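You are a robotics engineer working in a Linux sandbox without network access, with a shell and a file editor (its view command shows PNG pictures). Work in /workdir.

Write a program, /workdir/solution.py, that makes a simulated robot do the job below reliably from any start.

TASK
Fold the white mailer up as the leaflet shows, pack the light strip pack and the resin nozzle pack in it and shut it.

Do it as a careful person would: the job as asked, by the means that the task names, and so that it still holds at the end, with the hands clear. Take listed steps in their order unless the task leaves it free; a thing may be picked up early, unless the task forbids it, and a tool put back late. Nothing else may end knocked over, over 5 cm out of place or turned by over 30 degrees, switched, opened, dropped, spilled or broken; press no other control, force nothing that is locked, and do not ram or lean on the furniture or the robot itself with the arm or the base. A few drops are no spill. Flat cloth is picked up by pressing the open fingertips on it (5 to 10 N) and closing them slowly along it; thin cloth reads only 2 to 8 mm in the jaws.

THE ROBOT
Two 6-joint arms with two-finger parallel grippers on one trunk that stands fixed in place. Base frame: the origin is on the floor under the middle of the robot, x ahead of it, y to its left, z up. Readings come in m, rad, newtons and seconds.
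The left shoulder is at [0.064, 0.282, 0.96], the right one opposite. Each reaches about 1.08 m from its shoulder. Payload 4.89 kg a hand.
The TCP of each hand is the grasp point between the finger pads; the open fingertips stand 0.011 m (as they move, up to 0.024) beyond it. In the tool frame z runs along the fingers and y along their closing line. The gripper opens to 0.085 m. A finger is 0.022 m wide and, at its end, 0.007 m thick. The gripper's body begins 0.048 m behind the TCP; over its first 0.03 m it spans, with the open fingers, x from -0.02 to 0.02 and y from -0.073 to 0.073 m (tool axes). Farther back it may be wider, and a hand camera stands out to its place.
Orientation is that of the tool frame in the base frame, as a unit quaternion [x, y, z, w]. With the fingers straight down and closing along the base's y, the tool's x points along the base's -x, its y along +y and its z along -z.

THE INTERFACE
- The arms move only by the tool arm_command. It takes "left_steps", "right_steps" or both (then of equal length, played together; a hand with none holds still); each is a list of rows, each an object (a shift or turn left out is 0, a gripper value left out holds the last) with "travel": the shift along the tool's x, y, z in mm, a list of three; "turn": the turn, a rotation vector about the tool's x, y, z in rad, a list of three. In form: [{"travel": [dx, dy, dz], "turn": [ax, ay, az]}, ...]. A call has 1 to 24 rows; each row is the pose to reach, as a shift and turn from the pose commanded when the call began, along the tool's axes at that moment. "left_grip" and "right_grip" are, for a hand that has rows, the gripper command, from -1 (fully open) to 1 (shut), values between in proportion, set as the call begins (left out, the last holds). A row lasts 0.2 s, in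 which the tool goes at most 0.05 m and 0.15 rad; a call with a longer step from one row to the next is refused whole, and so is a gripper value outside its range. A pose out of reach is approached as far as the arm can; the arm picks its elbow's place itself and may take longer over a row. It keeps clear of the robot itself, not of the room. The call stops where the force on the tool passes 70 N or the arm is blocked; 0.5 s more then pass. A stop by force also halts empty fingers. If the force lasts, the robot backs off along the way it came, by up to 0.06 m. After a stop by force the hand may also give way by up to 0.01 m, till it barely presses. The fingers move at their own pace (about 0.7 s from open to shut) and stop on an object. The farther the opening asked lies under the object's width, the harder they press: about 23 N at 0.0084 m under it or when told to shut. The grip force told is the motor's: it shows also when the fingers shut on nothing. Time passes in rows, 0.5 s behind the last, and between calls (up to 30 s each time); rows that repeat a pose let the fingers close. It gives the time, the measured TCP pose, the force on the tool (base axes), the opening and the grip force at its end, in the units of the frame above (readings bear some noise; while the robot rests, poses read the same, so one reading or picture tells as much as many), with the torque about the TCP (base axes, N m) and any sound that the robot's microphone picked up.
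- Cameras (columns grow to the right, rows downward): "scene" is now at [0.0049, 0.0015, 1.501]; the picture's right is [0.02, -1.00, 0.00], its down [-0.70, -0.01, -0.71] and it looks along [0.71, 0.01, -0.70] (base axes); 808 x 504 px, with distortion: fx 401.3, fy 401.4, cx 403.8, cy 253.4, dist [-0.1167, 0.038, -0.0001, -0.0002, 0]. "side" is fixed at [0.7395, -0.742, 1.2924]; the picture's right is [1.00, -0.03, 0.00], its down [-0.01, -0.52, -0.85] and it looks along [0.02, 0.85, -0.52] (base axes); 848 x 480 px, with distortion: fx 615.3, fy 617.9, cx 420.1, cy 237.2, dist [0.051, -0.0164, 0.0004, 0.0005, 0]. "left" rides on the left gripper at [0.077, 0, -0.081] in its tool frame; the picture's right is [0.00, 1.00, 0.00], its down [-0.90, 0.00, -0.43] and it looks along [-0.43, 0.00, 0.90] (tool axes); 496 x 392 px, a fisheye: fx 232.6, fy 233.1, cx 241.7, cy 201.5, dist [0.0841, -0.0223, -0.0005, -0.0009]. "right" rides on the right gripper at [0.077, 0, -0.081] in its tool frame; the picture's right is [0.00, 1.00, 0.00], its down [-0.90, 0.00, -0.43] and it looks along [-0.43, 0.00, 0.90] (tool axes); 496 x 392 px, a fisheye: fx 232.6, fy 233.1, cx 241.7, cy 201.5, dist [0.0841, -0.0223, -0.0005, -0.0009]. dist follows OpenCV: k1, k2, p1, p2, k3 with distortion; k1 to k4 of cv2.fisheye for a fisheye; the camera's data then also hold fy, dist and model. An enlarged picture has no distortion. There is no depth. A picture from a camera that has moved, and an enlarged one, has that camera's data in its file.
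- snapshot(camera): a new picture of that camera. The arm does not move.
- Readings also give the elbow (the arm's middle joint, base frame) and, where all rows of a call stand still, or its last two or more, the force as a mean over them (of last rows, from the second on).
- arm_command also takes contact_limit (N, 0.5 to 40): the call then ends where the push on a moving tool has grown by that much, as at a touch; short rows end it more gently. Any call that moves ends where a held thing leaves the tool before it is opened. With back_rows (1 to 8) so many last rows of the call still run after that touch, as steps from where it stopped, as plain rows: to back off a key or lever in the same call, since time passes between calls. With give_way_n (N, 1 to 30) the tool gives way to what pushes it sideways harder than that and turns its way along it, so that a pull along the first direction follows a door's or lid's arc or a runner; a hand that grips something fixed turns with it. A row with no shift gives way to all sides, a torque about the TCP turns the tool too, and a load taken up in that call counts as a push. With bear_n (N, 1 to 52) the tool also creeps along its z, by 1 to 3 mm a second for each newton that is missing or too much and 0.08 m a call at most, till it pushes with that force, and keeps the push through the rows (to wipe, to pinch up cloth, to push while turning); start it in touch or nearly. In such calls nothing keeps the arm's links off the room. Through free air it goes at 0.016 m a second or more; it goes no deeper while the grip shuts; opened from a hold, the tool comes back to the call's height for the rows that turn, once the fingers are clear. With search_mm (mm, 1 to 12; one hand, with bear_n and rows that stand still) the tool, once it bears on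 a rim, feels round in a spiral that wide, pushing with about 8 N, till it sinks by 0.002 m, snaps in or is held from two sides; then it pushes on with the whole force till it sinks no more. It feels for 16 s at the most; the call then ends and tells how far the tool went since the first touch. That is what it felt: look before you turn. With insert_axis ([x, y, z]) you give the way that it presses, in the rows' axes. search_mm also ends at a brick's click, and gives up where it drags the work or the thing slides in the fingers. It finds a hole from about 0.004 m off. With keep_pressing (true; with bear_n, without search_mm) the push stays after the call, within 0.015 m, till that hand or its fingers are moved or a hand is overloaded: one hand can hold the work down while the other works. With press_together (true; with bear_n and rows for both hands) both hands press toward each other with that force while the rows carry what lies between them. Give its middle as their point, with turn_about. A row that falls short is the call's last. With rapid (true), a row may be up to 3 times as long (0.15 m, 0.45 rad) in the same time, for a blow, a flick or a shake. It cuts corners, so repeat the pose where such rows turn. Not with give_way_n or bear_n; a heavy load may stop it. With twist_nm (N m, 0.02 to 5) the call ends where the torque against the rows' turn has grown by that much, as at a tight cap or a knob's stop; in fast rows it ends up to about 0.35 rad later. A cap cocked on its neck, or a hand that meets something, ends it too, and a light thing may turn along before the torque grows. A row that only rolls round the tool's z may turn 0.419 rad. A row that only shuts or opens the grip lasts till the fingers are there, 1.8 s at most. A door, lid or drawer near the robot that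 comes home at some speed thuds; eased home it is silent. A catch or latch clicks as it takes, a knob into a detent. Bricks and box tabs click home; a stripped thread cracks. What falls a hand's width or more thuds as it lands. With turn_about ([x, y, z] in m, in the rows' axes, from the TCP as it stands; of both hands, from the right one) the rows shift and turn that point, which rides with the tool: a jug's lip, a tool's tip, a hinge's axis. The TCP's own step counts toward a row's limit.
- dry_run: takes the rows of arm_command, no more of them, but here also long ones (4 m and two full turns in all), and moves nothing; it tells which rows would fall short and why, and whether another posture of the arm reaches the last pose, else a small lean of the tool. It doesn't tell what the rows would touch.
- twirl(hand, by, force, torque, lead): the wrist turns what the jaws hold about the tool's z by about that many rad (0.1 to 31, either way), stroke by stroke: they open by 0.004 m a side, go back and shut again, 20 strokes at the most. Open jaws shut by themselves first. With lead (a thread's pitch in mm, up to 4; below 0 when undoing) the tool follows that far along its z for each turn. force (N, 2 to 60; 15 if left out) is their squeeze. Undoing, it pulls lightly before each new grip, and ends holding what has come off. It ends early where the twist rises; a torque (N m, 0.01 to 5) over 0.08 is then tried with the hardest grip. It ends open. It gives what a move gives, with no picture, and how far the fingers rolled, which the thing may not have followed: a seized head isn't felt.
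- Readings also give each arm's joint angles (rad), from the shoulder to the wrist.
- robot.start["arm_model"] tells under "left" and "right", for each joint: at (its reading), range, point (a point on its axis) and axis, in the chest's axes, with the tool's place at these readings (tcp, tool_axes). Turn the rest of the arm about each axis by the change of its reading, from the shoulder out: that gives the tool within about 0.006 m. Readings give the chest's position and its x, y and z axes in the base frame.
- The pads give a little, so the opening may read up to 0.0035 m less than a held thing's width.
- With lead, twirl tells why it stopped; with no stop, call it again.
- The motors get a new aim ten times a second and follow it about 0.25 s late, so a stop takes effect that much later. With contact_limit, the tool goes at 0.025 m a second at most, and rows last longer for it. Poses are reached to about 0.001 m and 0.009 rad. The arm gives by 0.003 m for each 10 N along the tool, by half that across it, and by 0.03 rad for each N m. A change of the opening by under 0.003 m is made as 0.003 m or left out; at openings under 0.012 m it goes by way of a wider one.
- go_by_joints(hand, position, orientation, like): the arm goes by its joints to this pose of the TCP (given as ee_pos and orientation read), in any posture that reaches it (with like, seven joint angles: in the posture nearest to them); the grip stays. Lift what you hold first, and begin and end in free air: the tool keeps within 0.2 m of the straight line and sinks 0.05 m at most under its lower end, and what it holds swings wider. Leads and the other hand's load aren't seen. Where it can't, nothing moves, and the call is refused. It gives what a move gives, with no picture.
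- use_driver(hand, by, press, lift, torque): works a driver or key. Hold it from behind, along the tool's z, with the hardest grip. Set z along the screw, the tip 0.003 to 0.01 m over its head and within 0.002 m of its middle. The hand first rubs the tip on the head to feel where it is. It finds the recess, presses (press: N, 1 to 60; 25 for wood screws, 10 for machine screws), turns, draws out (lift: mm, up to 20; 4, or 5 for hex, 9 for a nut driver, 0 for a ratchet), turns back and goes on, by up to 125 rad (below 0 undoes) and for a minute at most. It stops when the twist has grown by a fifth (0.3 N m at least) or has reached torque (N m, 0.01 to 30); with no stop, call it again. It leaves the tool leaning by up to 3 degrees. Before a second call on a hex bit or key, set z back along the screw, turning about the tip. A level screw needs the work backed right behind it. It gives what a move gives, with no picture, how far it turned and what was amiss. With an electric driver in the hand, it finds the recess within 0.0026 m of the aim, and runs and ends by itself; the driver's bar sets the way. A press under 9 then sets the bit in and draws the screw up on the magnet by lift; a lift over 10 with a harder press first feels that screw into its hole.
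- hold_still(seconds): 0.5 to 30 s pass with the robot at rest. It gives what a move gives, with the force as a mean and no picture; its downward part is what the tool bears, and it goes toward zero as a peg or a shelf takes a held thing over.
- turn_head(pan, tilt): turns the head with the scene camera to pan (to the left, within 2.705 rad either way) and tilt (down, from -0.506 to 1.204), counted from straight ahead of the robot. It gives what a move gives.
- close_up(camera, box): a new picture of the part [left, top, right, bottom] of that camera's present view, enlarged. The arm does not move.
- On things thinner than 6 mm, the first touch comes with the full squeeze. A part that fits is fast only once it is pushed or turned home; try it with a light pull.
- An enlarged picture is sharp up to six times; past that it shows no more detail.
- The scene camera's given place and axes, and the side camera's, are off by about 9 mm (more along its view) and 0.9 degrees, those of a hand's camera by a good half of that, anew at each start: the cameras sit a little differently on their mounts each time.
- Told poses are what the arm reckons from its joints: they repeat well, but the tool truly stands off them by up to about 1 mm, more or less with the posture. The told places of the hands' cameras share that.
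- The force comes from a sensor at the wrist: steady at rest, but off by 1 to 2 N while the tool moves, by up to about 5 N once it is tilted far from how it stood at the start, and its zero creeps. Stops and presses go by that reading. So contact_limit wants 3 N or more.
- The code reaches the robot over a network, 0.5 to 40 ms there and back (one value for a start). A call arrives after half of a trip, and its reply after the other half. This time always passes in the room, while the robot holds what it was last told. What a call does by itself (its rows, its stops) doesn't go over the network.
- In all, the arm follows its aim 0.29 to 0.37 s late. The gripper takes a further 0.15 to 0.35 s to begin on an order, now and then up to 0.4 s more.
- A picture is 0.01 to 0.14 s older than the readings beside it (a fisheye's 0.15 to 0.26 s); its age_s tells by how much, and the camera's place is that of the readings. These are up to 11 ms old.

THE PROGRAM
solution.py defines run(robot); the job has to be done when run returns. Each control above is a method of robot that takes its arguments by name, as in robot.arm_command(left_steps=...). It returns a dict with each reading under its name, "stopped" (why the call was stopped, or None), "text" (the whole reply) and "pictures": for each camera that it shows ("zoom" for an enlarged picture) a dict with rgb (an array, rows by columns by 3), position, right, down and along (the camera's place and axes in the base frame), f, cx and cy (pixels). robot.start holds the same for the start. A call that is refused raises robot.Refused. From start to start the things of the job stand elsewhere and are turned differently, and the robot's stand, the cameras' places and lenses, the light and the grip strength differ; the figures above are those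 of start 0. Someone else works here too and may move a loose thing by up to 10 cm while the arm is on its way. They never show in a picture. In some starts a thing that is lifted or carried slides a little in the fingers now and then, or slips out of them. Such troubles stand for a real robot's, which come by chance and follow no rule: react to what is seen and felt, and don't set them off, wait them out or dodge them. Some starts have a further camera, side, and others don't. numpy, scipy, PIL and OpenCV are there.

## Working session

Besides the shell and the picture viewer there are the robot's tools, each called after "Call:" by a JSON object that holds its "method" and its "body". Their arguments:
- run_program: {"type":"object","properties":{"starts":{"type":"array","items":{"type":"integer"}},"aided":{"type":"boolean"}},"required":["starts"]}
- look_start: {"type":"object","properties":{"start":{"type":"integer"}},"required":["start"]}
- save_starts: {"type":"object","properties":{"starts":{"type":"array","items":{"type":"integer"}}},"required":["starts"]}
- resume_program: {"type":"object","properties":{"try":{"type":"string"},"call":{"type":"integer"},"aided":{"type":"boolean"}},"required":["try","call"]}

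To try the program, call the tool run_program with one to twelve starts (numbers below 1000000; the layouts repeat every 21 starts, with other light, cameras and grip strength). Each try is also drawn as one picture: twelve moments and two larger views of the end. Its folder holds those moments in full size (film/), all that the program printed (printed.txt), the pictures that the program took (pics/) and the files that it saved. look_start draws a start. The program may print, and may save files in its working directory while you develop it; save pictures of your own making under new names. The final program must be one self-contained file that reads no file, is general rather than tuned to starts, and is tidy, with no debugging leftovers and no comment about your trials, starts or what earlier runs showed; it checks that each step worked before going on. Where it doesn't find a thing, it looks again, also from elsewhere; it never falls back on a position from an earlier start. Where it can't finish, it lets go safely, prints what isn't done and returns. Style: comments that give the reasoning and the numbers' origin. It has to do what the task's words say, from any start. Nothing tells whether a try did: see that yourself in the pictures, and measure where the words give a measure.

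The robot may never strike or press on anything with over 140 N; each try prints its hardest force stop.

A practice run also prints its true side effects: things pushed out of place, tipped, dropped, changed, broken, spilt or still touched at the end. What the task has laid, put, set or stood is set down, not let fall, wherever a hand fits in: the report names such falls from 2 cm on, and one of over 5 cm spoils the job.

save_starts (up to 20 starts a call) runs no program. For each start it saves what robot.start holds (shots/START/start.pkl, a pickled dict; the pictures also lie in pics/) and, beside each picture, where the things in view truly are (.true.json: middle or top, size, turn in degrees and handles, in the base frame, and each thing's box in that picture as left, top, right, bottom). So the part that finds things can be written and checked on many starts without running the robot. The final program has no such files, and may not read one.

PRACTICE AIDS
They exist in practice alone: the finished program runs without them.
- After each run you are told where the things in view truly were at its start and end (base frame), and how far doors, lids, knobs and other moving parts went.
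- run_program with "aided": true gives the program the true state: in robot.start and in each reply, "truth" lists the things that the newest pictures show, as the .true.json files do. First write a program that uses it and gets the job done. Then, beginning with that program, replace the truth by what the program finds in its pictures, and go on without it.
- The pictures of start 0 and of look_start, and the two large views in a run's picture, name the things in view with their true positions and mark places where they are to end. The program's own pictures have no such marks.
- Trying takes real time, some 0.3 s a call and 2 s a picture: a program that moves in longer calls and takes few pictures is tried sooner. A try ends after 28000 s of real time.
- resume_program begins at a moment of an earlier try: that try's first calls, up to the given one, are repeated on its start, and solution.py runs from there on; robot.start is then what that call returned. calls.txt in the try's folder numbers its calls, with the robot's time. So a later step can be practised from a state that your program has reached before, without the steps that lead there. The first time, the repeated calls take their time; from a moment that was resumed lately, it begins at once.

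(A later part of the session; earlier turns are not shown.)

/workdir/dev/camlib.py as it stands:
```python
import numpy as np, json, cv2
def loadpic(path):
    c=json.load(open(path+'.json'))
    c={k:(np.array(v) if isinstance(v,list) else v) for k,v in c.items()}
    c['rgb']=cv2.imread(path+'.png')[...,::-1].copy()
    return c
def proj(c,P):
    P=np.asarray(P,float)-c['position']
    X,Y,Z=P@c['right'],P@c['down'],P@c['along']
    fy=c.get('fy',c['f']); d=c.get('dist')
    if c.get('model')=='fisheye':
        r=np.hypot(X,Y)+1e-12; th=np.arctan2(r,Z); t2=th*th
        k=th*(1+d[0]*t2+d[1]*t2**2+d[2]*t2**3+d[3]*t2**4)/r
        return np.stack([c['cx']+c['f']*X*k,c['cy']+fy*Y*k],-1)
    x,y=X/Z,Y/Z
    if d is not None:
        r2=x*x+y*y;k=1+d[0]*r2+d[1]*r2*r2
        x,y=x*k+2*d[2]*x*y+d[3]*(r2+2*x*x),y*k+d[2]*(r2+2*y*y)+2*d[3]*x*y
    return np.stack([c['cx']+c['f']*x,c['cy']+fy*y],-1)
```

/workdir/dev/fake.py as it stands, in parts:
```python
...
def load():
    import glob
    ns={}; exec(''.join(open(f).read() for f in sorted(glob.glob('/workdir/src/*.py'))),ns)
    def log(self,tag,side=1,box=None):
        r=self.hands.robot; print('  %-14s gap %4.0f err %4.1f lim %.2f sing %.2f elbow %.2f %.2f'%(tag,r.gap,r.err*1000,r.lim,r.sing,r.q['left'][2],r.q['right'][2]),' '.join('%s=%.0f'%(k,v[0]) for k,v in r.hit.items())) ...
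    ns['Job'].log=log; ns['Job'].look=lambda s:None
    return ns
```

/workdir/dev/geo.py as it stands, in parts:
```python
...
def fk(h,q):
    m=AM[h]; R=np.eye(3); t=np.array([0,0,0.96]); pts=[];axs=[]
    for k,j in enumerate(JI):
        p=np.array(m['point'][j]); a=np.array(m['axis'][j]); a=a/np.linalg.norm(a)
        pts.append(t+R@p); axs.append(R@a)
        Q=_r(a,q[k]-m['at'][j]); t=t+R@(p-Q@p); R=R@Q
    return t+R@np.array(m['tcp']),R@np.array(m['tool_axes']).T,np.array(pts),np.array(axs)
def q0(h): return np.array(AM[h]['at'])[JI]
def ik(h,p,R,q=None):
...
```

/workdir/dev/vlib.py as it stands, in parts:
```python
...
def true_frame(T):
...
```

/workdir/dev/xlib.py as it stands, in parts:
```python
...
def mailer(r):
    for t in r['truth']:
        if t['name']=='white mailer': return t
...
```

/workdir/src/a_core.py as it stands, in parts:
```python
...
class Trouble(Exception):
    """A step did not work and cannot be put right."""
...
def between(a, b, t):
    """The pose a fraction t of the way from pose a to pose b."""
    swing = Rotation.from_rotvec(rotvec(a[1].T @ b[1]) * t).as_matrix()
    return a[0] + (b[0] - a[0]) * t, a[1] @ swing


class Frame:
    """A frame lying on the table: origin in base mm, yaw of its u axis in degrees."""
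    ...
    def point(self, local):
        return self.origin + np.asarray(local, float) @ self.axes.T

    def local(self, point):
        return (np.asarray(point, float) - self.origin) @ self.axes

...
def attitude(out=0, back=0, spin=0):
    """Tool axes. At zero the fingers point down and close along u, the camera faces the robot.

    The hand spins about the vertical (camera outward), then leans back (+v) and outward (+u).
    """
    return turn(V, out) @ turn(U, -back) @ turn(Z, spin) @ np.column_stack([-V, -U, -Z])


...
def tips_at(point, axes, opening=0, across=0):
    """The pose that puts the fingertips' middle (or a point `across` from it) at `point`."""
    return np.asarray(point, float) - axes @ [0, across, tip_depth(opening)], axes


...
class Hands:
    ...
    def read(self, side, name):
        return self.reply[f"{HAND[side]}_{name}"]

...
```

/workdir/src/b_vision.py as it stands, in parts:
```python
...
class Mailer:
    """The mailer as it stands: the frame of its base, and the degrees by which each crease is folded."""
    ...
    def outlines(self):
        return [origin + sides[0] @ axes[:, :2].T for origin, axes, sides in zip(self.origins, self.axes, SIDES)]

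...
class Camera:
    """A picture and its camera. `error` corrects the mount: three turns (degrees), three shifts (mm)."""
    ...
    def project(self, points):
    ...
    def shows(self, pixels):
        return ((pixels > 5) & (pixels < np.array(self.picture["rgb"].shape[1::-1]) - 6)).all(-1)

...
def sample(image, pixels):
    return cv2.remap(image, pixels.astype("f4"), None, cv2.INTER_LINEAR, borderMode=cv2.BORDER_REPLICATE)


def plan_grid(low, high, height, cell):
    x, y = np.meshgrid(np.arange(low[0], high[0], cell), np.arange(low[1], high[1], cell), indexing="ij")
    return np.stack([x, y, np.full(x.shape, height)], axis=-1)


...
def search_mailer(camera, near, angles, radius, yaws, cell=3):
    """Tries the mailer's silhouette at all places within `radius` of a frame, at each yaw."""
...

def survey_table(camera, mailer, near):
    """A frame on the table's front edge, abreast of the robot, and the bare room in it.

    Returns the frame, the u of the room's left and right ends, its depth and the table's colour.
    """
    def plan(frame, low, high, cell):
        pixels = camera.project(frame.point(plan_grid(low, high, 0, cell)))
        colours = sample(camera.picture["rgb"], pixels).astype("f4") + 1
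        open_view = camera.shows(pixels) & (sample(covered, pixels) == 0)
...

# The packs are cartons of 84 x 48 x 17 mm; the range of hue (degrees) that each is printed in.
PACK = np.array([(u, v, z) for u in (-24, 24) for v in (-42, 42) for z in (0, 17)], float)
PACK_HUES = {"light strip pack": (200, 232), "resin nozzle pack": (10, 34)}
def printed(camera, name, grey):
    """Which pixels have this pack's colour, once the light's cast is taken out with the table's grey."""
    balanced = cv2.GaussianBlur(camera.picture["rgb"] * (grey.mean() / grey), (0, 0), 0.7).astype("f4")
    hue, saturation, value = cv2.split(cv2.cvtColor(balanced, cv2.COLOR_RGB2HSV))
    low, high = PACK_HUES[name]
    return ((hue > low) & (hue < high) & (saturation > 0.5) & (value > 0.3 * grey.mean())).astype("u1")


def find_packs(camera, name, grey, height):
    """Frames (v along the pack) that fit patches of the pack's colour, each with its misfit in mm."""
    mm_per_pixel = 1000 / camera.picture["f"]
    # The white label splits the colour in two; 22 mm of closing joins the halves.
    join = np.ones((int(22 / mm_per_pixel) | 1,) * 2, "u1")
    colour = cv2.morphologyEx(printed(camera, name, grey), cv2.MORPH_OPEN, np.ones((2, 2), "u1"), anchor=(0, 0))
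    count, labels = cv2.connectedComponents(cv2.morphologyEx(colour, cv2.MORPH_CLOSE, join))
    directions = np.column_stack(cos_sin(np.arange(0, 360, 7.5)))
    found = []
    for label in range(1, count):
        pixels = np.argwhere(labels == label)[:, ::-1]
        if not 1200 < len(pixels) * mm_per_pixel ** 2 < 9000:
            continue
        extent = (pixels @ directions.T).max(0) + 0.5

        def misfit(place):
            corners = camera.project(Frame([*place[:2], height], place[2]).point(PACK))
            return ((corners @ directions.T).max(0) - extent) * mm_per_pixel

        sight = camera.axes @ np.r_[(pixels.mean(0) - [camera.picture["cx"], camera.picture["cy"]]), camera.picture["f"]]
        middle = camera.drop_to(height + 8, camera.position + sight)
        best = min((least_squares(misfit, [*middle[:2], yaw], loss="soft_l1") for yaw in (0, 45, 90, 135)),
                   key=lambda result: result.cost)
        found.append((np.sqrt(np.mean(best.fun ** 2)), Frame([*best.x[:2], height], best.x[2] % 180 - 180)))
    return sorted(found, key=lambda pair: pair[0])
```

View /tmp/s.png

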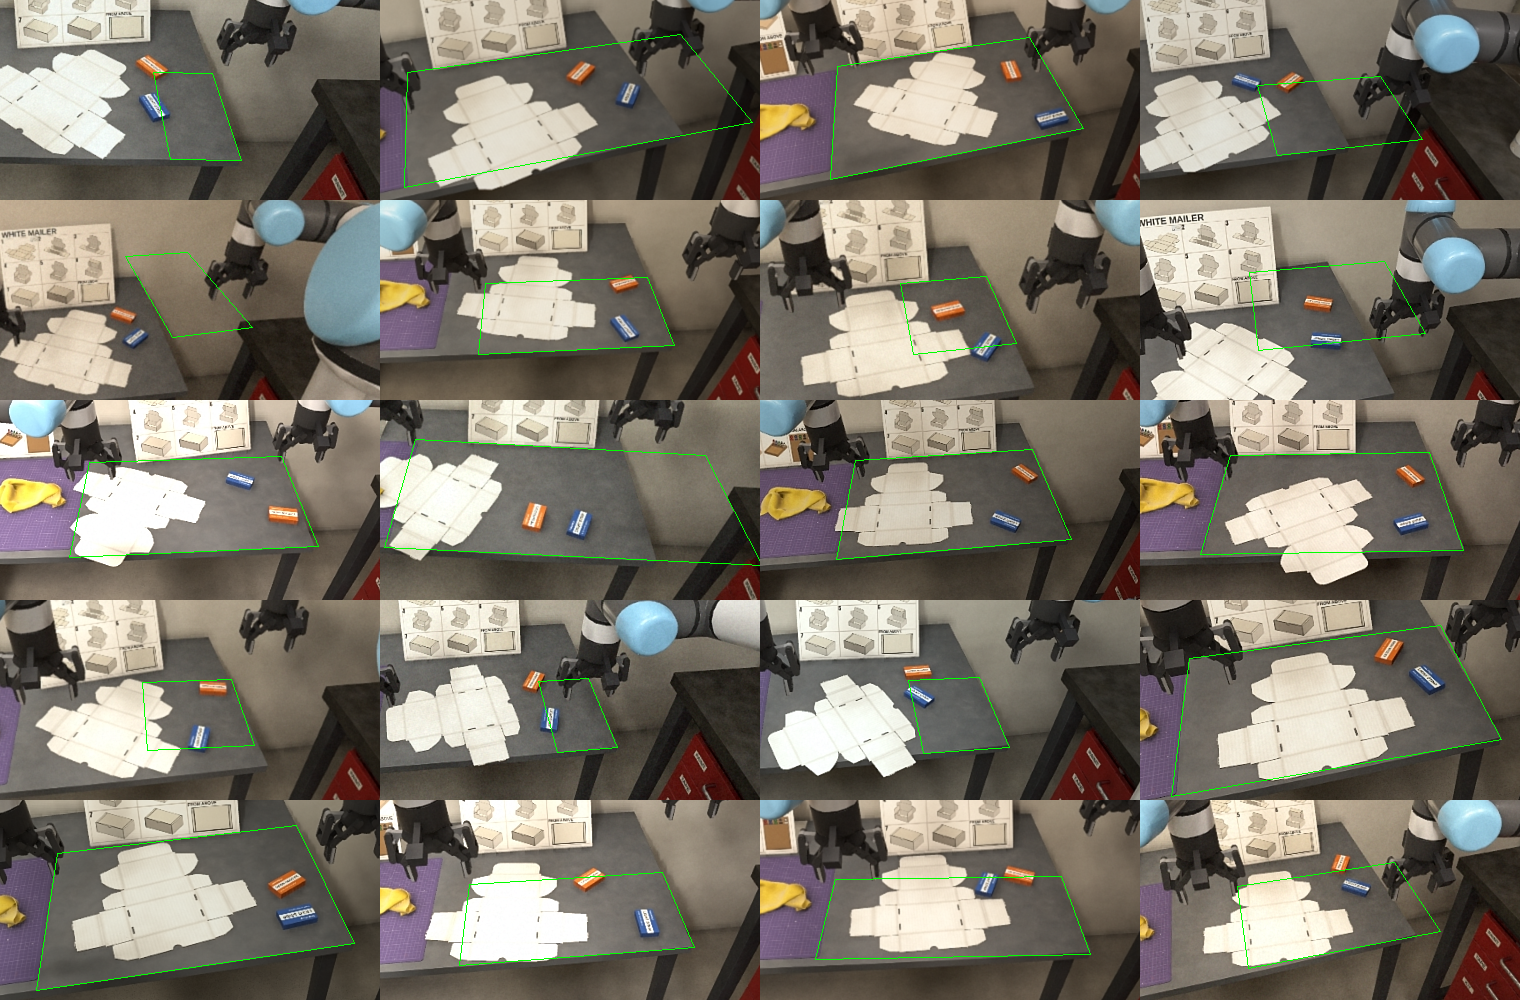

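```bash
cd /workdir && cat > /tmp/t3.py <<'E'
exec(open('/workdir/dev/vlib.py').read())
from camlib import loadpic
ims=[];E={}
for s in range(20):
    p=loadpic(f'/workdir/shots/{s}/pics/000_scene'); TT=json.load(open(f'/workdir/shots/{s}/pics/000_scene.true.json'))['things']; T=true_frame(TT)
    z=np.zeros(6); sc=Camera(p,z)
    f=search_mailer(sc,Frame([800,0,730],0),{},350,range(0,360,5))
    e0=np.r_[0,0,0,sc.axes.T@(T.origin-f.origin)]
    e=fit(lambda x:[(Camera(p,x),Mailer(T,{}))],e0,[.9]*3+[12]*3,(5,4,3,2,2)); sc=Camera(p,e); E[s]=e
    g=plan_grid((500,-620),(760,380),730,1.3)[::-1,::-1]
    im=sample(p['rgb'],sc.project(g)); im=np.clip(im*1.9,0,255).astype('u1')[...,::-1].copy()
    for x in (600,700): cv2.line(im,(0,int((760-x)/1.3)),(20,int((760-x)/1.3)),(0,255,0))
    cv2.putText(im,str(s),(30,16),0,0.6,(0,255,255),2); ims.append(im[::1,::1][10:170])
    grey=np.median(sample(p['rgb'],sc.project(plan_grid((720,-380),(1000,-100),730,5))).reshape(-1,3),0)
    o=[]
    for n in PACK_HUES:
        t=[t for t in TT if t['name']==n][0]; F=Frame([t['centre'][0]*1000,t['centre'][1]*1000,730],t['yaw']-90)
        c=sample(p['rgb'],sc.project(F.point([[(u,v,17) for u in (-20,20) for v in (-36,36)]])))[0]*(grey.mean()/grey)
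        o.append(np.median(cv2.cvtColor(c[None].astype('f4'),cv2.COLOR_RGB2HSV)[0],0))
    print(s,grey,o)
pickle.dump(E,open('/tmp/E.pkl','wb'))
cv2.imwrite('/tmp/s.png',np.vstack([np.hstack(ims[i:i+2]) for i in range(0,20,2)]))
E
python3 /tmp/t3.py
```

```text
0 [99. 98. 94.] [array([219.05,   0.53, 155.3 ], dtype=float32), array([ 24.11,   0.65, 204.78], dtype=float32)]
1 [213. 203. 185.] [array([221.88,   0.51, 108.29], dtype=float32), array([ 22.09,   0.6 , 163.65], dtype=float32)]
2 [103.  93.  82.] [array([221.46,   0.51, 116.96], dtype=float32), array([ 23.15,   0.59, 162.84], dtype=float32)]
3 [96. 92. 88.] [array([219.83,   0.47, 130.68], dtype=float32), array([ 22.85,   0.63, 156.69], dtype=float32)]
4 [96. 87. 79.] [array([220.78,   0.48, 115.52], dtype=float32), array([ 22.13,   0.57, 159.66], dtype=float32)]
5 [99. 93. 84.] [array([221.06,   0.46, 139.64], dtype=float32), array([ 22.34,   0.58, 172.85], dtype=float32)]
6 [99.  91.5 83. ] [array([219.91,   0.5 , 135.1 ], dtype=float32), array([ 23.19,   0.6 , 176.81], dtype=float32)]
7 [96. 93. 90.] [array([218.73,   0.52, 136.92], dtype=float32), array([ 23.48,   0.65, 182.61], dtype=float32)]
8 [124. 118. 113.] [array([220.59,   0.51, 164.93], dtype=float32), array([ 25.46,   0.61, 221.88], dtype=float32)]
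9 [101. 100.  95.] [array([221.16,   0.52, 132.94], dtype=float32), array([ 23.98,   0.62, 220.29], dtype=float32)]
10 [82. 77. 70.] [array([220.84,   0.53, 123.22], dtype=float32), array([ 23.56,   0.67, 143.82], dtype=float32)]
11 [98. 92. 87.] [array([220.22,   0.53, 137.44], dtype=float32), array([ 23.46,   0.6 , 157.81], dtype=float32)]
12 [103.  99.  92.] [array([220.5 ,   0.52, 145.93], dtype=float32), array([ 22.16,   0.61, 182.2 ], dtype=float32)]
13 [93. 91. 86.] [array([220.46,   0.54, 154.36], dtype=float32), array([ 22.82,   0.61, 194.52], dtype=float32)]
14 [100. 101.  99.] [array([220.34,   0.51, 158.08], dtype=float32), array([ 23.07,   0.62, 200.5 ], dtype=float32)]
15 [99. 93. 86.] [array([220.24,   0.51, 124.99], dtype=float32), array([ 23.85,   0.71, 179.25], dtype=float32)]
16 [90. 87. 81.] [array([220.8 ,   0.54, 125.81], dtype=float32), array([ 23.32,   0.66, 172.  ], dtype=float32)]
17 [115. 110. 103.] [array([220.22,   0.48, 161.88], dtype=float32), array([ 25.23,   0.61, 222.47], dtype=float32)]
18 [100.  94.  87.] [array([221.14,   0.51, 145.34], dtype=float32), array([ 22.51,   0.62, 183.12], dtype=float32)]
19 [211.5 193.5 173.5] [array([220.4 ,   0.47, 132.82], dtype=float32), array([ 23.63,   0.59, 185.08], dtype=float32)]
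```

View /tmp/s.png

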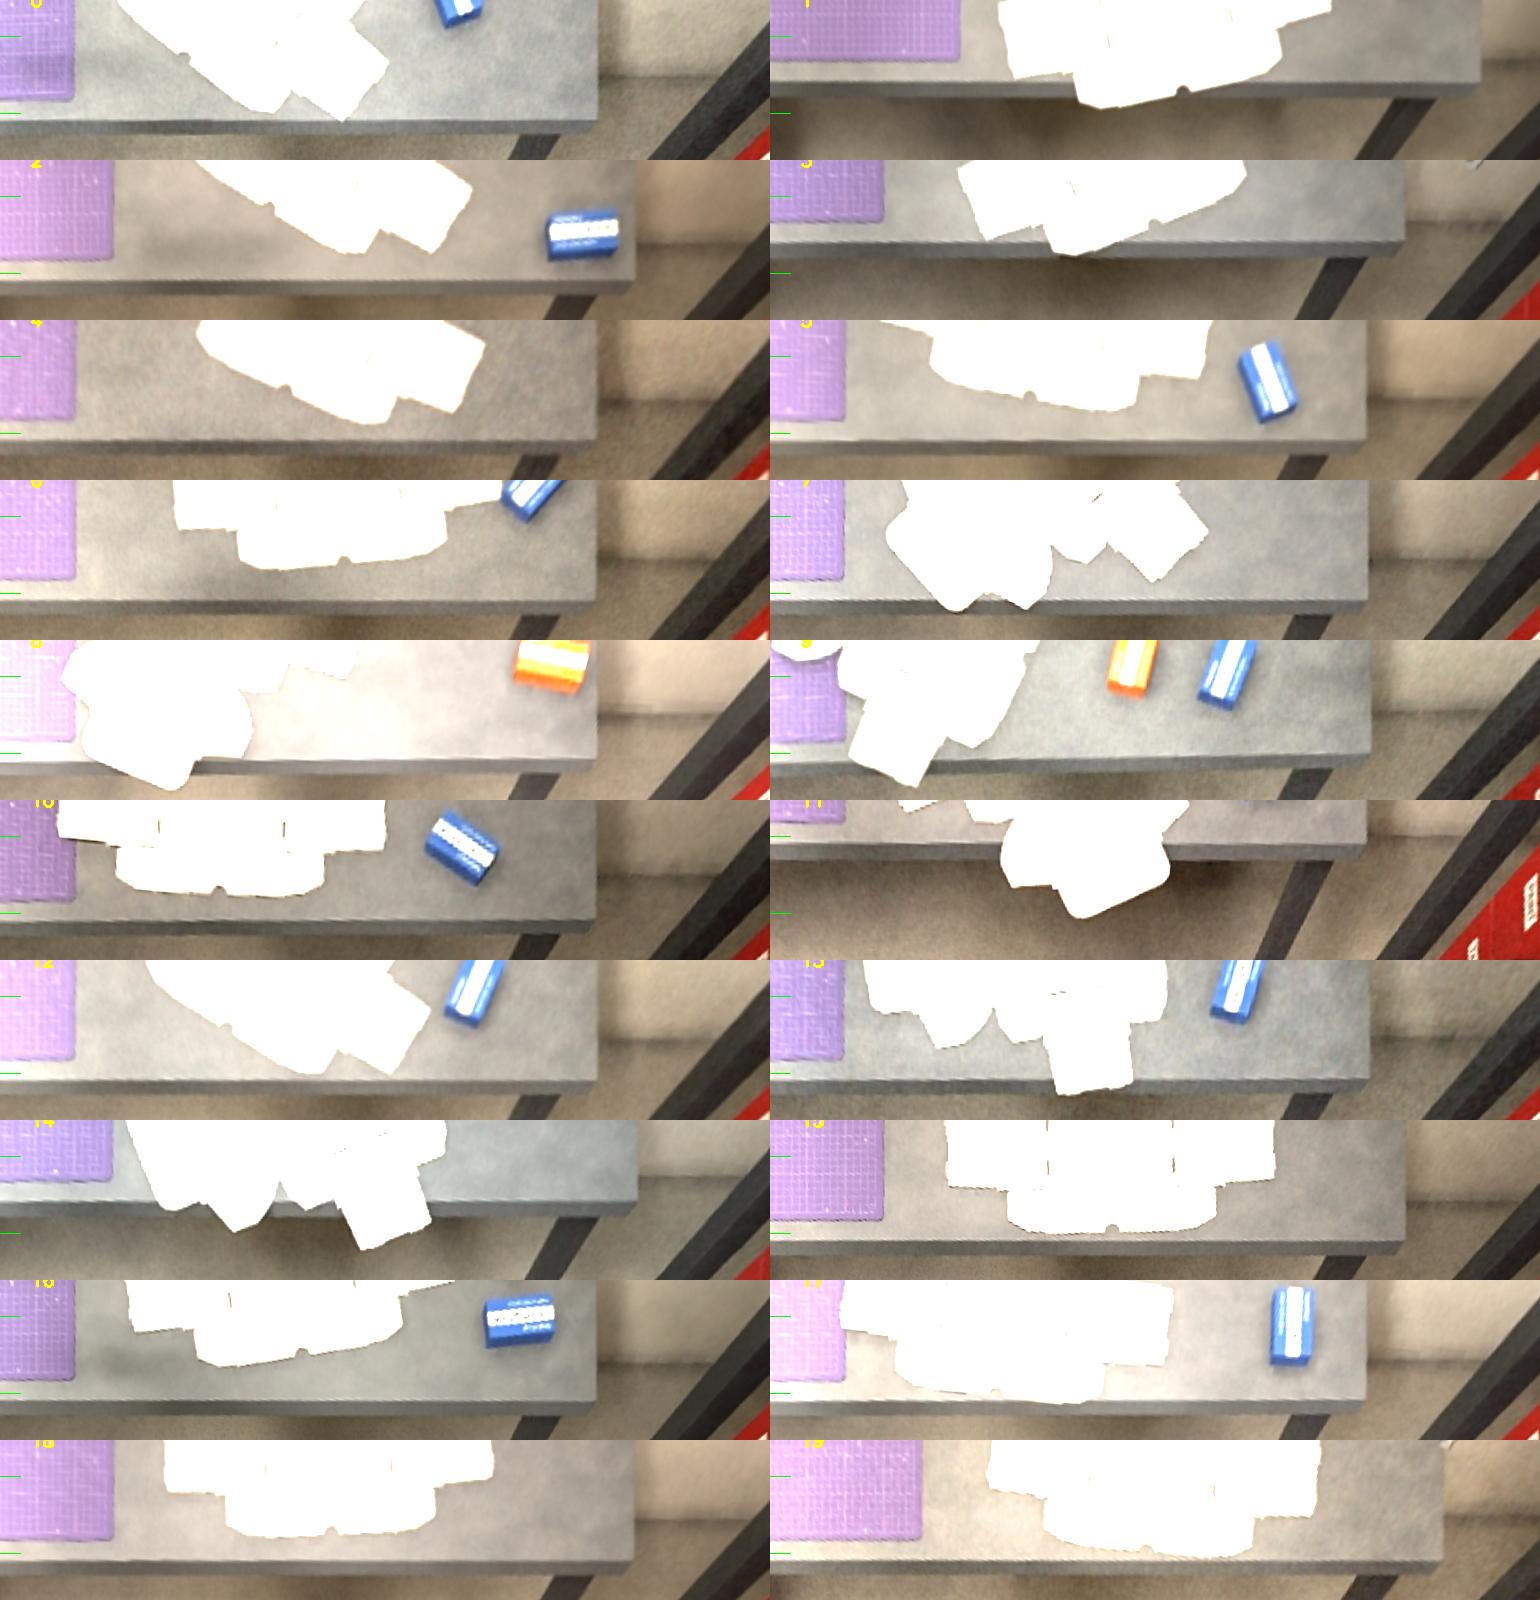

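```bash
cd /workdir && python3 - <<'E'
s=open('src/b_vision.py').read()
a=s.index("def survey_table("); b=s.index("# The packs are cartons")
s=s[:a]+'''class Table:
    """The room to work in (base mm): the table's front and right edges, the mat's edge and the leaflet's foot."""

    def __init__(self, camera, mailer, near):
        covered = np.zeros(camera.picture["rgb"].shape[:2], "u1")
        for outline in mailer.outlines():
            cv2.fillConvexPoly(covered, np.round(camera.project(outline)).astype("i4"), 1)
        covered = cv2.dilate(covered, np.ones((9, 9), "u1"))
        grid = plan_grid(near.origin[:2] - [330, 650], near.origin[:2] + 450, near.origin[2], 1.5)
        x, y, pixels = grid[:, 0, 0], grid[0, :, 1], camera.project(grid)
        seen = camera.shows(pixels) & (sample(covered, pixels) == 0)
        colours = cv2.GaussianBlur(sample(camera.picture["rgb"], pixels).astype("f4") + 1, (5, 1), 0)
        self.grey = np.median(colours[seen & (np.linalg.norm(grid - near.origin + 80 * V, axis=2) < 230)], axis=0)
        red, green, blue = np.moveaxis(np.log(colours / self.grey), 2, 0)

        purple = (seen & (blue - green > 0.25) & (red > green)).sum(0) > 60
        self.left = y[purple].min() if purple.any() else y[-1]
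        band = (y < self.left - 15) & (y > self.left - 500)

        # The top is lighter than the table's front face: coming toward the robot, that is the first long step.
        plain = seen & (np.abs(blue - red) < 0.3)
        light = (red + green + blue) / 3
        step = np.clip(light[4:] - light[:-4], 0, 0.4) * (plain[4:] & plain[:-4])
        votes = step[:, band].mean(1) * (x[2:-2] < near.origin[0] + 60)
        if votes.max() < 0.04:
            raise Trouble("the table's front edge is not in view")
        last = np.flatnonzero(votes > 0.6 * votes.max())[-1]
        row = max(last - 5, 0) + votes[max(last - 5, 0):last + 1].argmax()
        self.front = x[row + 2]
        strength = np.where(plain[row + 2], step[row] - 0.5 * np.median(step[row, band & plain[row + 2]]), 0)
        self.right = y[np.cumsum(strength * (y < self.left)).argmin()]

        white = (seen & (light > 0.45))[:, band].mean(1) > 0.22
        self.back = x[white & (x > self.front + 300)].min(initial=x[-1])


'''+s[b:]
s=s.replace("(saturation > 0.5)","(saturation > 0.36)").replace('np.ones((2, 2), "u1"), anchor=(0, 0))','np.ones((3, 3), "u1"))')
open('src/b_vision.py','w').write(s)
E
cat > /tmp/t2.py <<'E'
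exec(open('/workdir/dev/vlib.py').read())
from camlib import loadpic
E=pickle.load(open('/tmp/E.pkl','rb'))
def packs(sc,col,TT):
    out=[]
    for n in PACK_HUES:
        t=[t for t in TT if t['name']==n][0]
        out.append([('%.1f'%m,(g.origin[:2]-np.array(t['centre'][:2])*1000).round(1).tolist(),round((g.yaw+90-t['yaw']+90)%180-90)) for m,g in find_packs(sc,n,col,730)][:2])
    return out
for s in range(20):
    p=loadpic(f'/workdir/shots/{s}/pics/000_scene'); TT=json.load(open(f'/workdir/shots/{s}/pics/000_scene.true.json'))['things']; T=true_frame(TT)
    sc=Camera(p,E[s]); t=Table(sc,Mailer(T,{}),T)
    print(s,'%.0f %.0f %.0f %.0f'%(t.front,t.left,t.left-t.right,t.back-t.front),t.grey.round(),packs(sc,t.grey,TT))
    if s in (1,4,8,9,11,14):
        d=pickle.load(open(f'/workdir/runs/037_start{s}/cal.pkl','rb')); print('    zoom',packs(Camera(d['zoom'],E[s]),t.grey,TT))
E
python3 /tmp/t2.py
```

```text
0 588 287 682 432 [105. 106. 102.] [[('1.7', [1.7, 0.8], 0), ('10.7', [-54.2, 950.2], 22)], [('1.0', [1.7, 0.1], 0), ('15.3', [212.7, 720.3], 72)]]
1 638 134 678 456 [80. 74. 65.] [[('1.5', [-0.2, 3.6], 0), ('6.9', [-621.5, 139.4], 16)], [('0.7', [0.6, 1.6], 0), ('18.6', [-849.3, -405.5], -28)]]
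    zoom [[('3.8', [-2.0, 7.8], 8)], [('0.4', [-2.9, 1.4], 0)]]
2 590 235 680 460 [99. 91. 83.] [[('2.5', [2.7, 1.4], 3), ('30.5', [1775.6, 973.3], -19)], [('1.3', [1.6, 1.0], 1), ('3.6', [567.6, 1241.7], 0)]]
3 638 237 678 446 [82. 80. 77.] [[('5.4', [1.7, 2.8], -2), ('10.9', [-207.1, 911.0], -16)], [('1.0', [1.0, 2.4], -2), ('3.7', [227.7, 798.3], 39)]]
4 589 284 680 458 [88. 82. 75.] [[('6.9', [-1.5, -7.3], 29), ('25.9', [929.4, 675.6], -53)], [('1.2', [1.4, 2.1], -1), ('5.0', [150.3, 779.3], -20)]]
    zoom [[('0.9', [-1.3, 1.7], 0)], [('0.4', [-1.9, 0.9], 0)]]
5 590 286 681 457 [102.  96.  89.] [[('2.2', [2.6, 1.6], -3), ('24.2', [-368.7, -735.1], -77)], [('1.3', [2.3, 1.9], -2), ('7.2', [-428.6, 997.8], -90)]]
6 590 284 678 464 [95. 88. 80.] [[('2.2', [1.0, 1.5], 1), ('26.6', [-554.3, -22.6], -12)], [('0.7', [1.2, 1.0], 0), ('9.6', [75.8, 976.0], -68)]]
7 589 286 682 447 [99. 97. 93.] [[('2.4', [1.9, 0.2], 2), ('9.4', [-659.7, -39.1], 82)], [('1.0', [0.4, 0.0], 0), ('15.2', [-525.0, 1001.0], -41)]]
8 591 285 680 417 [138. 131. 125.] [[('6.4', [-3.9, 10.7], -37), ('9.0', [1016.6, 734.8], 18)], [('1.2', [3.0, 1.0], 2), ('3.9', [398.8, 826.6], 19)]]
    zoom [[('3.0', [-0.2, 0.7], 1)], [('30.0', [389.2, 832.6], 7)]]
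9 593 291 554 449 [116. 114. 107.] [[('2.3', [8.2, 0.0], 1), ('11.1', [-3.3, 945.5], 63)], [('1.3', [4.9, 0.5], 1)]]
    zoom [[], [('0.6', [2.6, -0.0], 1), ('36.4', [374.2, 587.6], -75)]]
10 589 286 680 458 [89. 84. 78.] [[('2.6', [1.6, 2.5], 1), ('11.8', [21.5, 960.9], -14)], [('1.2', [2.6, 2.8], 2), ('14.3', [-378.5, 1031.4], -4)]]
11 689 286 682 453 [102.  95.  90.] [[('2.2', [1.6, 1.5], 2), ('26.9', [-603.4, -368.8], 5)], [('1.1', [-1.0, 4.0], 0), ('8.9', [272.6, 841.7], -27)]]
    zoom [[('1.5', [-1.5, 1.5], -1)], [('2.2', [-3.6, -1.4], 7)]]
12 588 286 682 432 [102. 100.  95.] [[('2.8', [2.1, 0.7], 0), ('13.0', [-1.0, 975.2], 63)], [('1.1', [1.2, 0.3], 1), ('7.1', [246.0, 953.2], -30)]]
13 590 287 686 464 [98. 96. 92.] [[('1.8', [3.0, 0.1], 1), ('11.8', [-5.5, 972.9], 58)], [('1.2', [2.3, 0.7], -1), ('29.0', [1291.3, -2942.3], -83)]]
14 641 235 684 447 [ 98. 100.  98.] [[('4.6', [2.1, 0.3], -1), ('10.7', [-108.3, 930.4], 0)], [('0.9', [0.6, -1.5], -1), ('24.7', [196.9, 743.0], -1)]]
    zoom [[('0.8', [-0.9, -0.4], -1)], [('0.3', [-2.7, -1.5], 1)]]
15 586 236 678 465 [84. 78. 75.] [[('1.5', [0.3, 1.8], -1), ('30.7', [-339.8, -629.0], 27)], [('1.0', [0.6, 1.4], -1), ('18.4', [192.5, 738.6], -35)]]
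16 589 285 681 460 [93. 91. 85.] [[('1.7', [-0.4, 1.3], 0), ('26.5', [1325.0, 1059.2], -13)], [('0.8', [0.7, 1.5], 0), ('6.4', [366.6, 928.1], -67)]]
17 588 282 676 456 [117. 106.  89.] [[('0.9', [0.9, 2.5], 1), ('10.6', [21.0, 1035.7], 43)], [('1.1', [1.1, 2.1], 1), ('3.7', [269.3, 689.9], 74)]]
18 589 236 678 439 [96. 91. 85.] [[('2.9', [2.2, 0.8], 1), ('10.6', [-150.1, 911.7], 65)], [('1.1', [0.8, 1.6], 2), ('34.0', [232.9, 777.8], 24)]]
19 587 185 678 463 [97. 89. 80.] [[('5.0', [0.9, 1.3], 0), ('15.0', [-120.5, 1040.3], -10)], [('1.1', [1.0, 0.9], -1), ('15.3', [189.6, 795.7], -37)]]
```

```bash
cd /workdir; for r in 022 028 029 030 031 032 033; do echo "== $r"; sed -n '/^def run/,$p' runs/${r}_start18/solution.py; done; cut -c1-170 runs/031_start18/printed.txt runs/032_start18/printed.txt runs/033_start18/printed.txt
```

```text
== 022
def run(robot):
    j=Job(robot); j.look()
    for side in (RIGHT,LEFT):
        j.hold(-side,50,-8,attitude(out=12,spin=90),20,force=20,height=150); j.look()
        j.raise_side(side); j.look()
        j.roll_side(side); j.look()
        j.go(side,j.here(side,(100,0,60)))
== 028
def run(robot):
    j=Job(robot); j.look(); side=RIGHT; axes=attitude(back=-38)
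    j.go(side, tips_at((84.7, 18, 24), axes, 13), opening=13, step=4, still=6)
    j.log('loose', side)
    j.go(side, j.here(side, (0, 0, -16)), step=2, contact_limit=10)
    j.log('touch', side)
    j.bear(side, 15, still=8)
    j.log('bear', side)
    j.go(side, opening=0, still=6)
    j.log('pinched', side)
    j.go(side, opening=36, still=4)
    j.log('opened', side)
    j.go(side, j.here(side, (0, 0, 25)), still=4)
    j.log('up', side)
== 029
def run(robot):
    j=Job(robot); j.look(); side=LEFT
    j.let_go(LEFT)
    j.go(LEFT,opening=36,still=4); j.go(LEFT,j.here(LEFT,(0,0,100)))
    # camera outward and low, looking at the left flap's tabs
    ax=attitude(out=35,spin=90)
    j.travel(LEFT,tips_at((150,20,12),ax,0),0,height=130)
    aim_cam(j,LEFT,'left',(-210,28,1),45)
    # look into the box at the right inner wall's foot
    ax=attitude(out=15,spin=90,back=-10)
    j.travel(LEFT,tips_at((28,-30,66),ax,85),85,height=130)
    aim_cam(j,LEFT,'left',(81,0,5),60)
    aim_cam(j,LEFT,'left',(81,-28,5),30)
== 030
def run(robot):
    j=Job(robot); j.look(); side=LEFT
    j.go(LEFT,opening=36,still=4); j.hands.aim[LEFT]=j.hands.pose(LEFT)
    j.go(LEFT,(j.here(LEFT,(0,0,30))[0],attitude(back=-22)),(j.here(LEFT,(0,0,100))[0],attitude(back=-15)))
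    # camera outward and low, looking at the left flap's tabs
    ax=attitude(out=35,spin=90)
    j.travel(LEFT,tips_at((150,20,12),ax,0),0,height=130)
    aim_cam(j,LEFT,'left',(-210,28,1),45)
    # look into the box at the right inner wall's foot
    ax=attitude(out=15,spin=90,back=-10)
    j.travel(LEFT,tips_at((28,-30,66),ax,85),85,height=130)
    aim_cam(j,LEFT,'left',(81,0,5),60)
    aim_cam(j,LEFT,'left',(81,-28,5),30)
== 031
def run(robot):
    j=Job(robot); j.look(); side=RIGHT; axes=attitude(back=-38)
    j.go(side, j.here(side,(-1.5,0,-4)), still=3); j.log('start')
    for w in (11.5,10.5,9.5):
        j.go(side, opening=w, still=10)
        j.log('w %.1f'%w, side); print(j.hands.opening(side), j.hands.read(side,'grip_force'), j.A['Rtop'], j.A['Rin'], j.A['Rout'])
        if j.A['Rtop']>80: break
    j.go(side, opening=36, still=4)
    j.log('opened', side)
    j.hands.aim[side]=j.hands.pose(side)
    j.go(side, j.here(side, (0, 0, 25)), still=4)
    j.log('up', side)
== 032
def run(robot):
    j=Job(robot); j.look()
    j.lid_back(RIGHT)
    j.unclamp(LEFT); j.go(LEFT,j.here(LEFT,(100,0,20)))
    side=LEFT
    j.hold(-side,45,-8,attitude(out=10,spin=90),20,force=20,height=150); j.look()
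    j.raise_side(side); j.look()
    j.roll_side(side)
    j.let_go(RIGHT); j.go(RIGHT,j.here(RIGHT,(0,0,60)),j.here(RIGHT,(130,0,120)))
    j.carry(side,Frame([690,0,730],-90)); j.look(); j.log('carried')
== 033
def run(robot):
    j=Job(robot); j.look()
    side=LEFT
    j.latch(side)
    j.let_go(RIGHT); j.go(RIGHT,j.here(RIGHT,(0,0,60)),j.here(RIGHT,(130,0,120)))
    j.carry(side,Frame([690,0,730],-90)); j.look(); j.log('carried')
start: t=349 [86 18 13] F [10 -3 24] w9 box [0 0 1] 0 t0 Rin=110 Rout=90 Lfe=91 Rtop=70 Rfe=90 Lbe=92 front=91 back=91 Rwing=7
w 11.5: t=352 [85 17 12] F [10 -3 24] w11 box [0 0 2] 0 t0 Rin=107 Rtop=72
11.2 0.0 71.7 107.3 89.8
w 10.5: t=355 [85 18 12] F [ 9 -2 23] w11 box [0 0 1] 0 t0 
11.2 0.0 72.0 107.0 89.7
    ['heard: click, click']
w 9.5: t=358 [85 17 11] F [ 7 -1 23] w10 box [0 0 1] 0 t0 Rin=97 Rtop=83
10.4 5.6 82.9 97.0 89.6
opened: t=360 [84 17 11] F [ 4 -2 20] w36 box [0 0 2] 0 t0 Rin=93 Rtop=87
up: t=362 [83 16 27] F [ 0 -1 -2] w36 box [1 0 1] 0 t0 Rtop=86
lid back: t=370 [ 46  85 132] F [ 1 -4  0] w0 box [0 0 1] 0 t0 Lfe=91 Lbe=91 Rwing=7 lid=-31 front=91 back=91 Rtop=86
lid rests: t=371 [ 50  17 135] F [ 1 -2 -1] w0 box [0 0 2] 0 t0 lid=-15
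side 50: t=400 [154 -26  50] F [1 0 0] w0 box [0 3 1] -2 t0 Rin=93 Rout=90 Rfe=90 Lin=6 Rbe=90 Ltop=7 front=89 back=88 Lout=46 Lfe=85 Lbe=84
side up: t=407 [ 94 -17  83] F [3 0 0] w0 box [0 5 1] -3 t0 Ltop=8 Lfe=90 Lout=90 Lbe=90
side rests: t=411 [207 -83  32] F [0 0 1] w0 box [0 5 1] -3 t0 Lin=1 Lfe=85 Ltop=1
roll 90: t=420 [112  18  80] F [1 0 1] w40 box [0 0 1] 0 t0 Ltop=2 Lout=88
roll 135: t=423 [86 18 76] F [3 1 2] w40 box [0 0 1] 0 t0 Ltop=34 Lin=12 Lout=90 Lfe=90
roll 180: t=425 [75 18 59] F [1 0 3] w40 box [0 0 1] 0 t0 Ltop=80 Lin=11
roll 225: t=428 [70 18 33] F [0 0 4] w41 box [0 0 1] 0 t0 Ltop=99 Lin=34
loose: t=432 [81 17 21] F [-7 -1 10] w18 box [0 0 1] 0 t0 Lin=92 Lout=89 Ltop=77
bear: t=436 [82 17 15] F [-6 -1 14] w16 box [0 0 1] 0 t0 Lin=99 Ltop=73
w 9.5: t=439 [84 17 14] F [-3  0 16] w12 box [0 0 1] 0 t0 Lin=107 Ltop=70
w 13.0: t=442 [84 17 14] F [-1  0  1] w14 box [0 0 1] 0 t0 Lin=108
w 9.0: t=446 [85 17 14] F [ 0 -2  2] w10 box [0 0 1] 0 t0 Lin=109 Lout=90
w 13.0: t=449 [84 17 14] F [-1  0  1] w13 box [0 0 1] 0 t0 
w 10.0: t=452 [85 17 14] F [ 0 -2  2] w10 box [0 0 1] 0 t0 
w 13.0: t=455 [83 17 14] F [-1  0  1] w14 box [0 0 1] 0 t0 
w 8.5: t=459 [85 18 14] F [ 1  0 -2] w10 box [0 0 1] 0 t0 Lin=104 Ltop=76
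carried: t=473 [201 -77 150] F [ 0 -2  1] w20 box [0 0 1] 0 t0 Ltop=78 Lin=101
down: t=430 [70 17 22] F [ 4 -1 10] w41 box [0 0 1] 0 t0 Lin=45 Lout=90 Ltop=100 Lbe=90 Rin=93 Lfe=90 Rout=90 Rfe=90 Rtop=86 Rbe=90 front=89 back=88
22: t=432 [76 18 20] F [-7  1  7] w24 box [2 0 1] 0 t0 Lin=67 Lout=89 Ltop=95
loose: t=434 [83 18 22] F [-6 -1 -2] w13 box [ 1 -1  1] 0 t0 Lin=106 Ltop=70
touch: t=435 [83 18 22] F [-5  1  0] w13 box [ 1 -1  1] 0 t0 
w 9.3 g4.0: t=437 [84 18 22] F [-4  0  0] w10 box [ 1 -1  1] 0 t0 Lin=109 Lout=90
bear: t=440 [84 18 13] F [-1 -4 18] w10 box [ 1 -1  1] 0 t0 
    ['heard: click, click']
w 8.5 g4.0: t=445 [84 17 11] F [-2 -2  5] w10 box [ 1 -1  1] 0 t0 Lin=89 Ltop=92
bear: t=448 [84 17 11] F [ 0 -4 22] w10 box [ 1 -1  1] 0 t0 
w 10.0 g0.1: t=453 [84 18 11] F [-2 -2  5] w10 box [ 1 -1  1] 0 t0 back=89
bear: t=456 [84 17 10] F [-2 -3 22] w10 box [1 0 1] 0 t0 
w 9.0 g2.9: t=461 [84 18 11] F [-2 -1  4] w10 box [1 0 1] 0 t0 
bear: t=464 [84 18 11] F [-1 -1 23] w10 box [1 0 1] 0 t0 
carried: t=480 [200 -77 150] F [ 0 -1  1] w20 box [0 0 1] 0 t0 Ltop=89 Lin=90 lid=-15 Rwing=7
```

```bash
cd /workdir && cat > /tmp/t4.py <<'E'
exec(open('/workdir/dev/vlib.py').read())
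import geo
def ok(p,R,h='right'):
    q=geo.q0(h); P0,R0=geo.fk(h,q)[:2]
    for t in np.linspace(0.1,1,10):
        a=between((P0,R0),(p/1000,R),t); q,e,l=geo.ik(h,a[0],a[1],q)
    return e<1e-3 and q[2]>0.3
for z in (9,70,170,183,240):
  o=[]
  for lean in (0,10,15,20,30):
    R=Frame([0,0,730],-90).axes@attitude(back=-lean)
    o.append(max(x for x in range(750,1150,10) if ok(tips_at((x,-420,730+z),R)[0],R))-60)
  print(z,o)
E
python3 /tmp/t4.py
```

```text
9 [910, 960, 980, 1000, 1030]
70 [910, 950, 980, 1000, 1030]
170 [890, 940, 960, 980, 1020]
183 [880, 930, 960, 980, 1020]
240 [860, 920, 940, 970, 1010]
```

```bash
cd /workdir && cat > /tmp/t5.py <<'E'
exec(open('/workdir/dev/vlib.py').read())
for s in range(20):
    TT=json.load(open(f'/workdir/shots/{s}/pics/000_scene.true.json'))['things']
    P=[t for t in TT if t['name'] in PACK_HUES]
    F=[Frame([t['centre'][0]*1000,t['centre'][1]*1000,730],t['yaw']-90) for t in P]
    o=[]
    for a,b in (F,F[::-1]):
        fp=np.array([(k*u,v,0) for k in (1,-1) for u in (32,38,45) for v in (-12,0,12)])
        q=np.abs(b.local(a.point(fp))[:,:2])-[24,42]
        o.append(round(np.linalg.norm(np.maximum(q,0),axis=1).min()))
    print(s,o,[t['size'] for t in P][0],[round(np.hypot(f.origin[0]-60,f.origin[1]+420)) for f in F],end=' | ')
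E
python3 /tmp/t5.py
```

```text
0 [89, 81] [0.084, 0.048, 0.017] [726, 879] | 1 [90, 85] [0.084, 0.048, 0.017] [754, 883] | 2 [145, 193] [0.084, 0.048, 0.017] [581, 816] | 3 [80, 57] [0.084, 0.048, 0.017] [922, 877] | 4 [49, 64] [0.084, 0.048, 0.017] [781, 912] | 5 [132, 105] [0.084, 0.048, 0.017] [616, 797] | 6 [101, 90] [0.084, 0.048, 0.017] [683, 851] | 7 [99, 103] [0.084, 0.048, 0.017] [765, 934] | 8 [116, 107] [0.084, 0.048, 0.017] [831, 653] | 9 [51, 49] [0.084, 0.048, 0.017] [666, 730] | 10 [157, 170] [0.084, 0.048, 0.017] [646, 835] | 11 [125, 149] [0.084, 0.048, 0.017] [735, 939] | 12 [190, 145] [0.084, 0.048, 0.017] [669, 861] | 13 [106, 101] [0.084, 0.048, 0.017] [674, 849] | 14 [59, 31] [0.084, 0.048, 0.017] [819, 935] | 15 [86, 56] [0.084, 0.048, 0.017] [747, 884] | 16 [27, 39] [0.084, 0.048, 0.017] [639, 747] | 17 [165, 134] [0.084, 0.048, 0.017] [628, 842] | 18 [35, 45] [0.084, 0.048, 0.017] [815, 828] | 19 [52, 65] [0.084, 0.048, 0.017] [763, 895] | 
```

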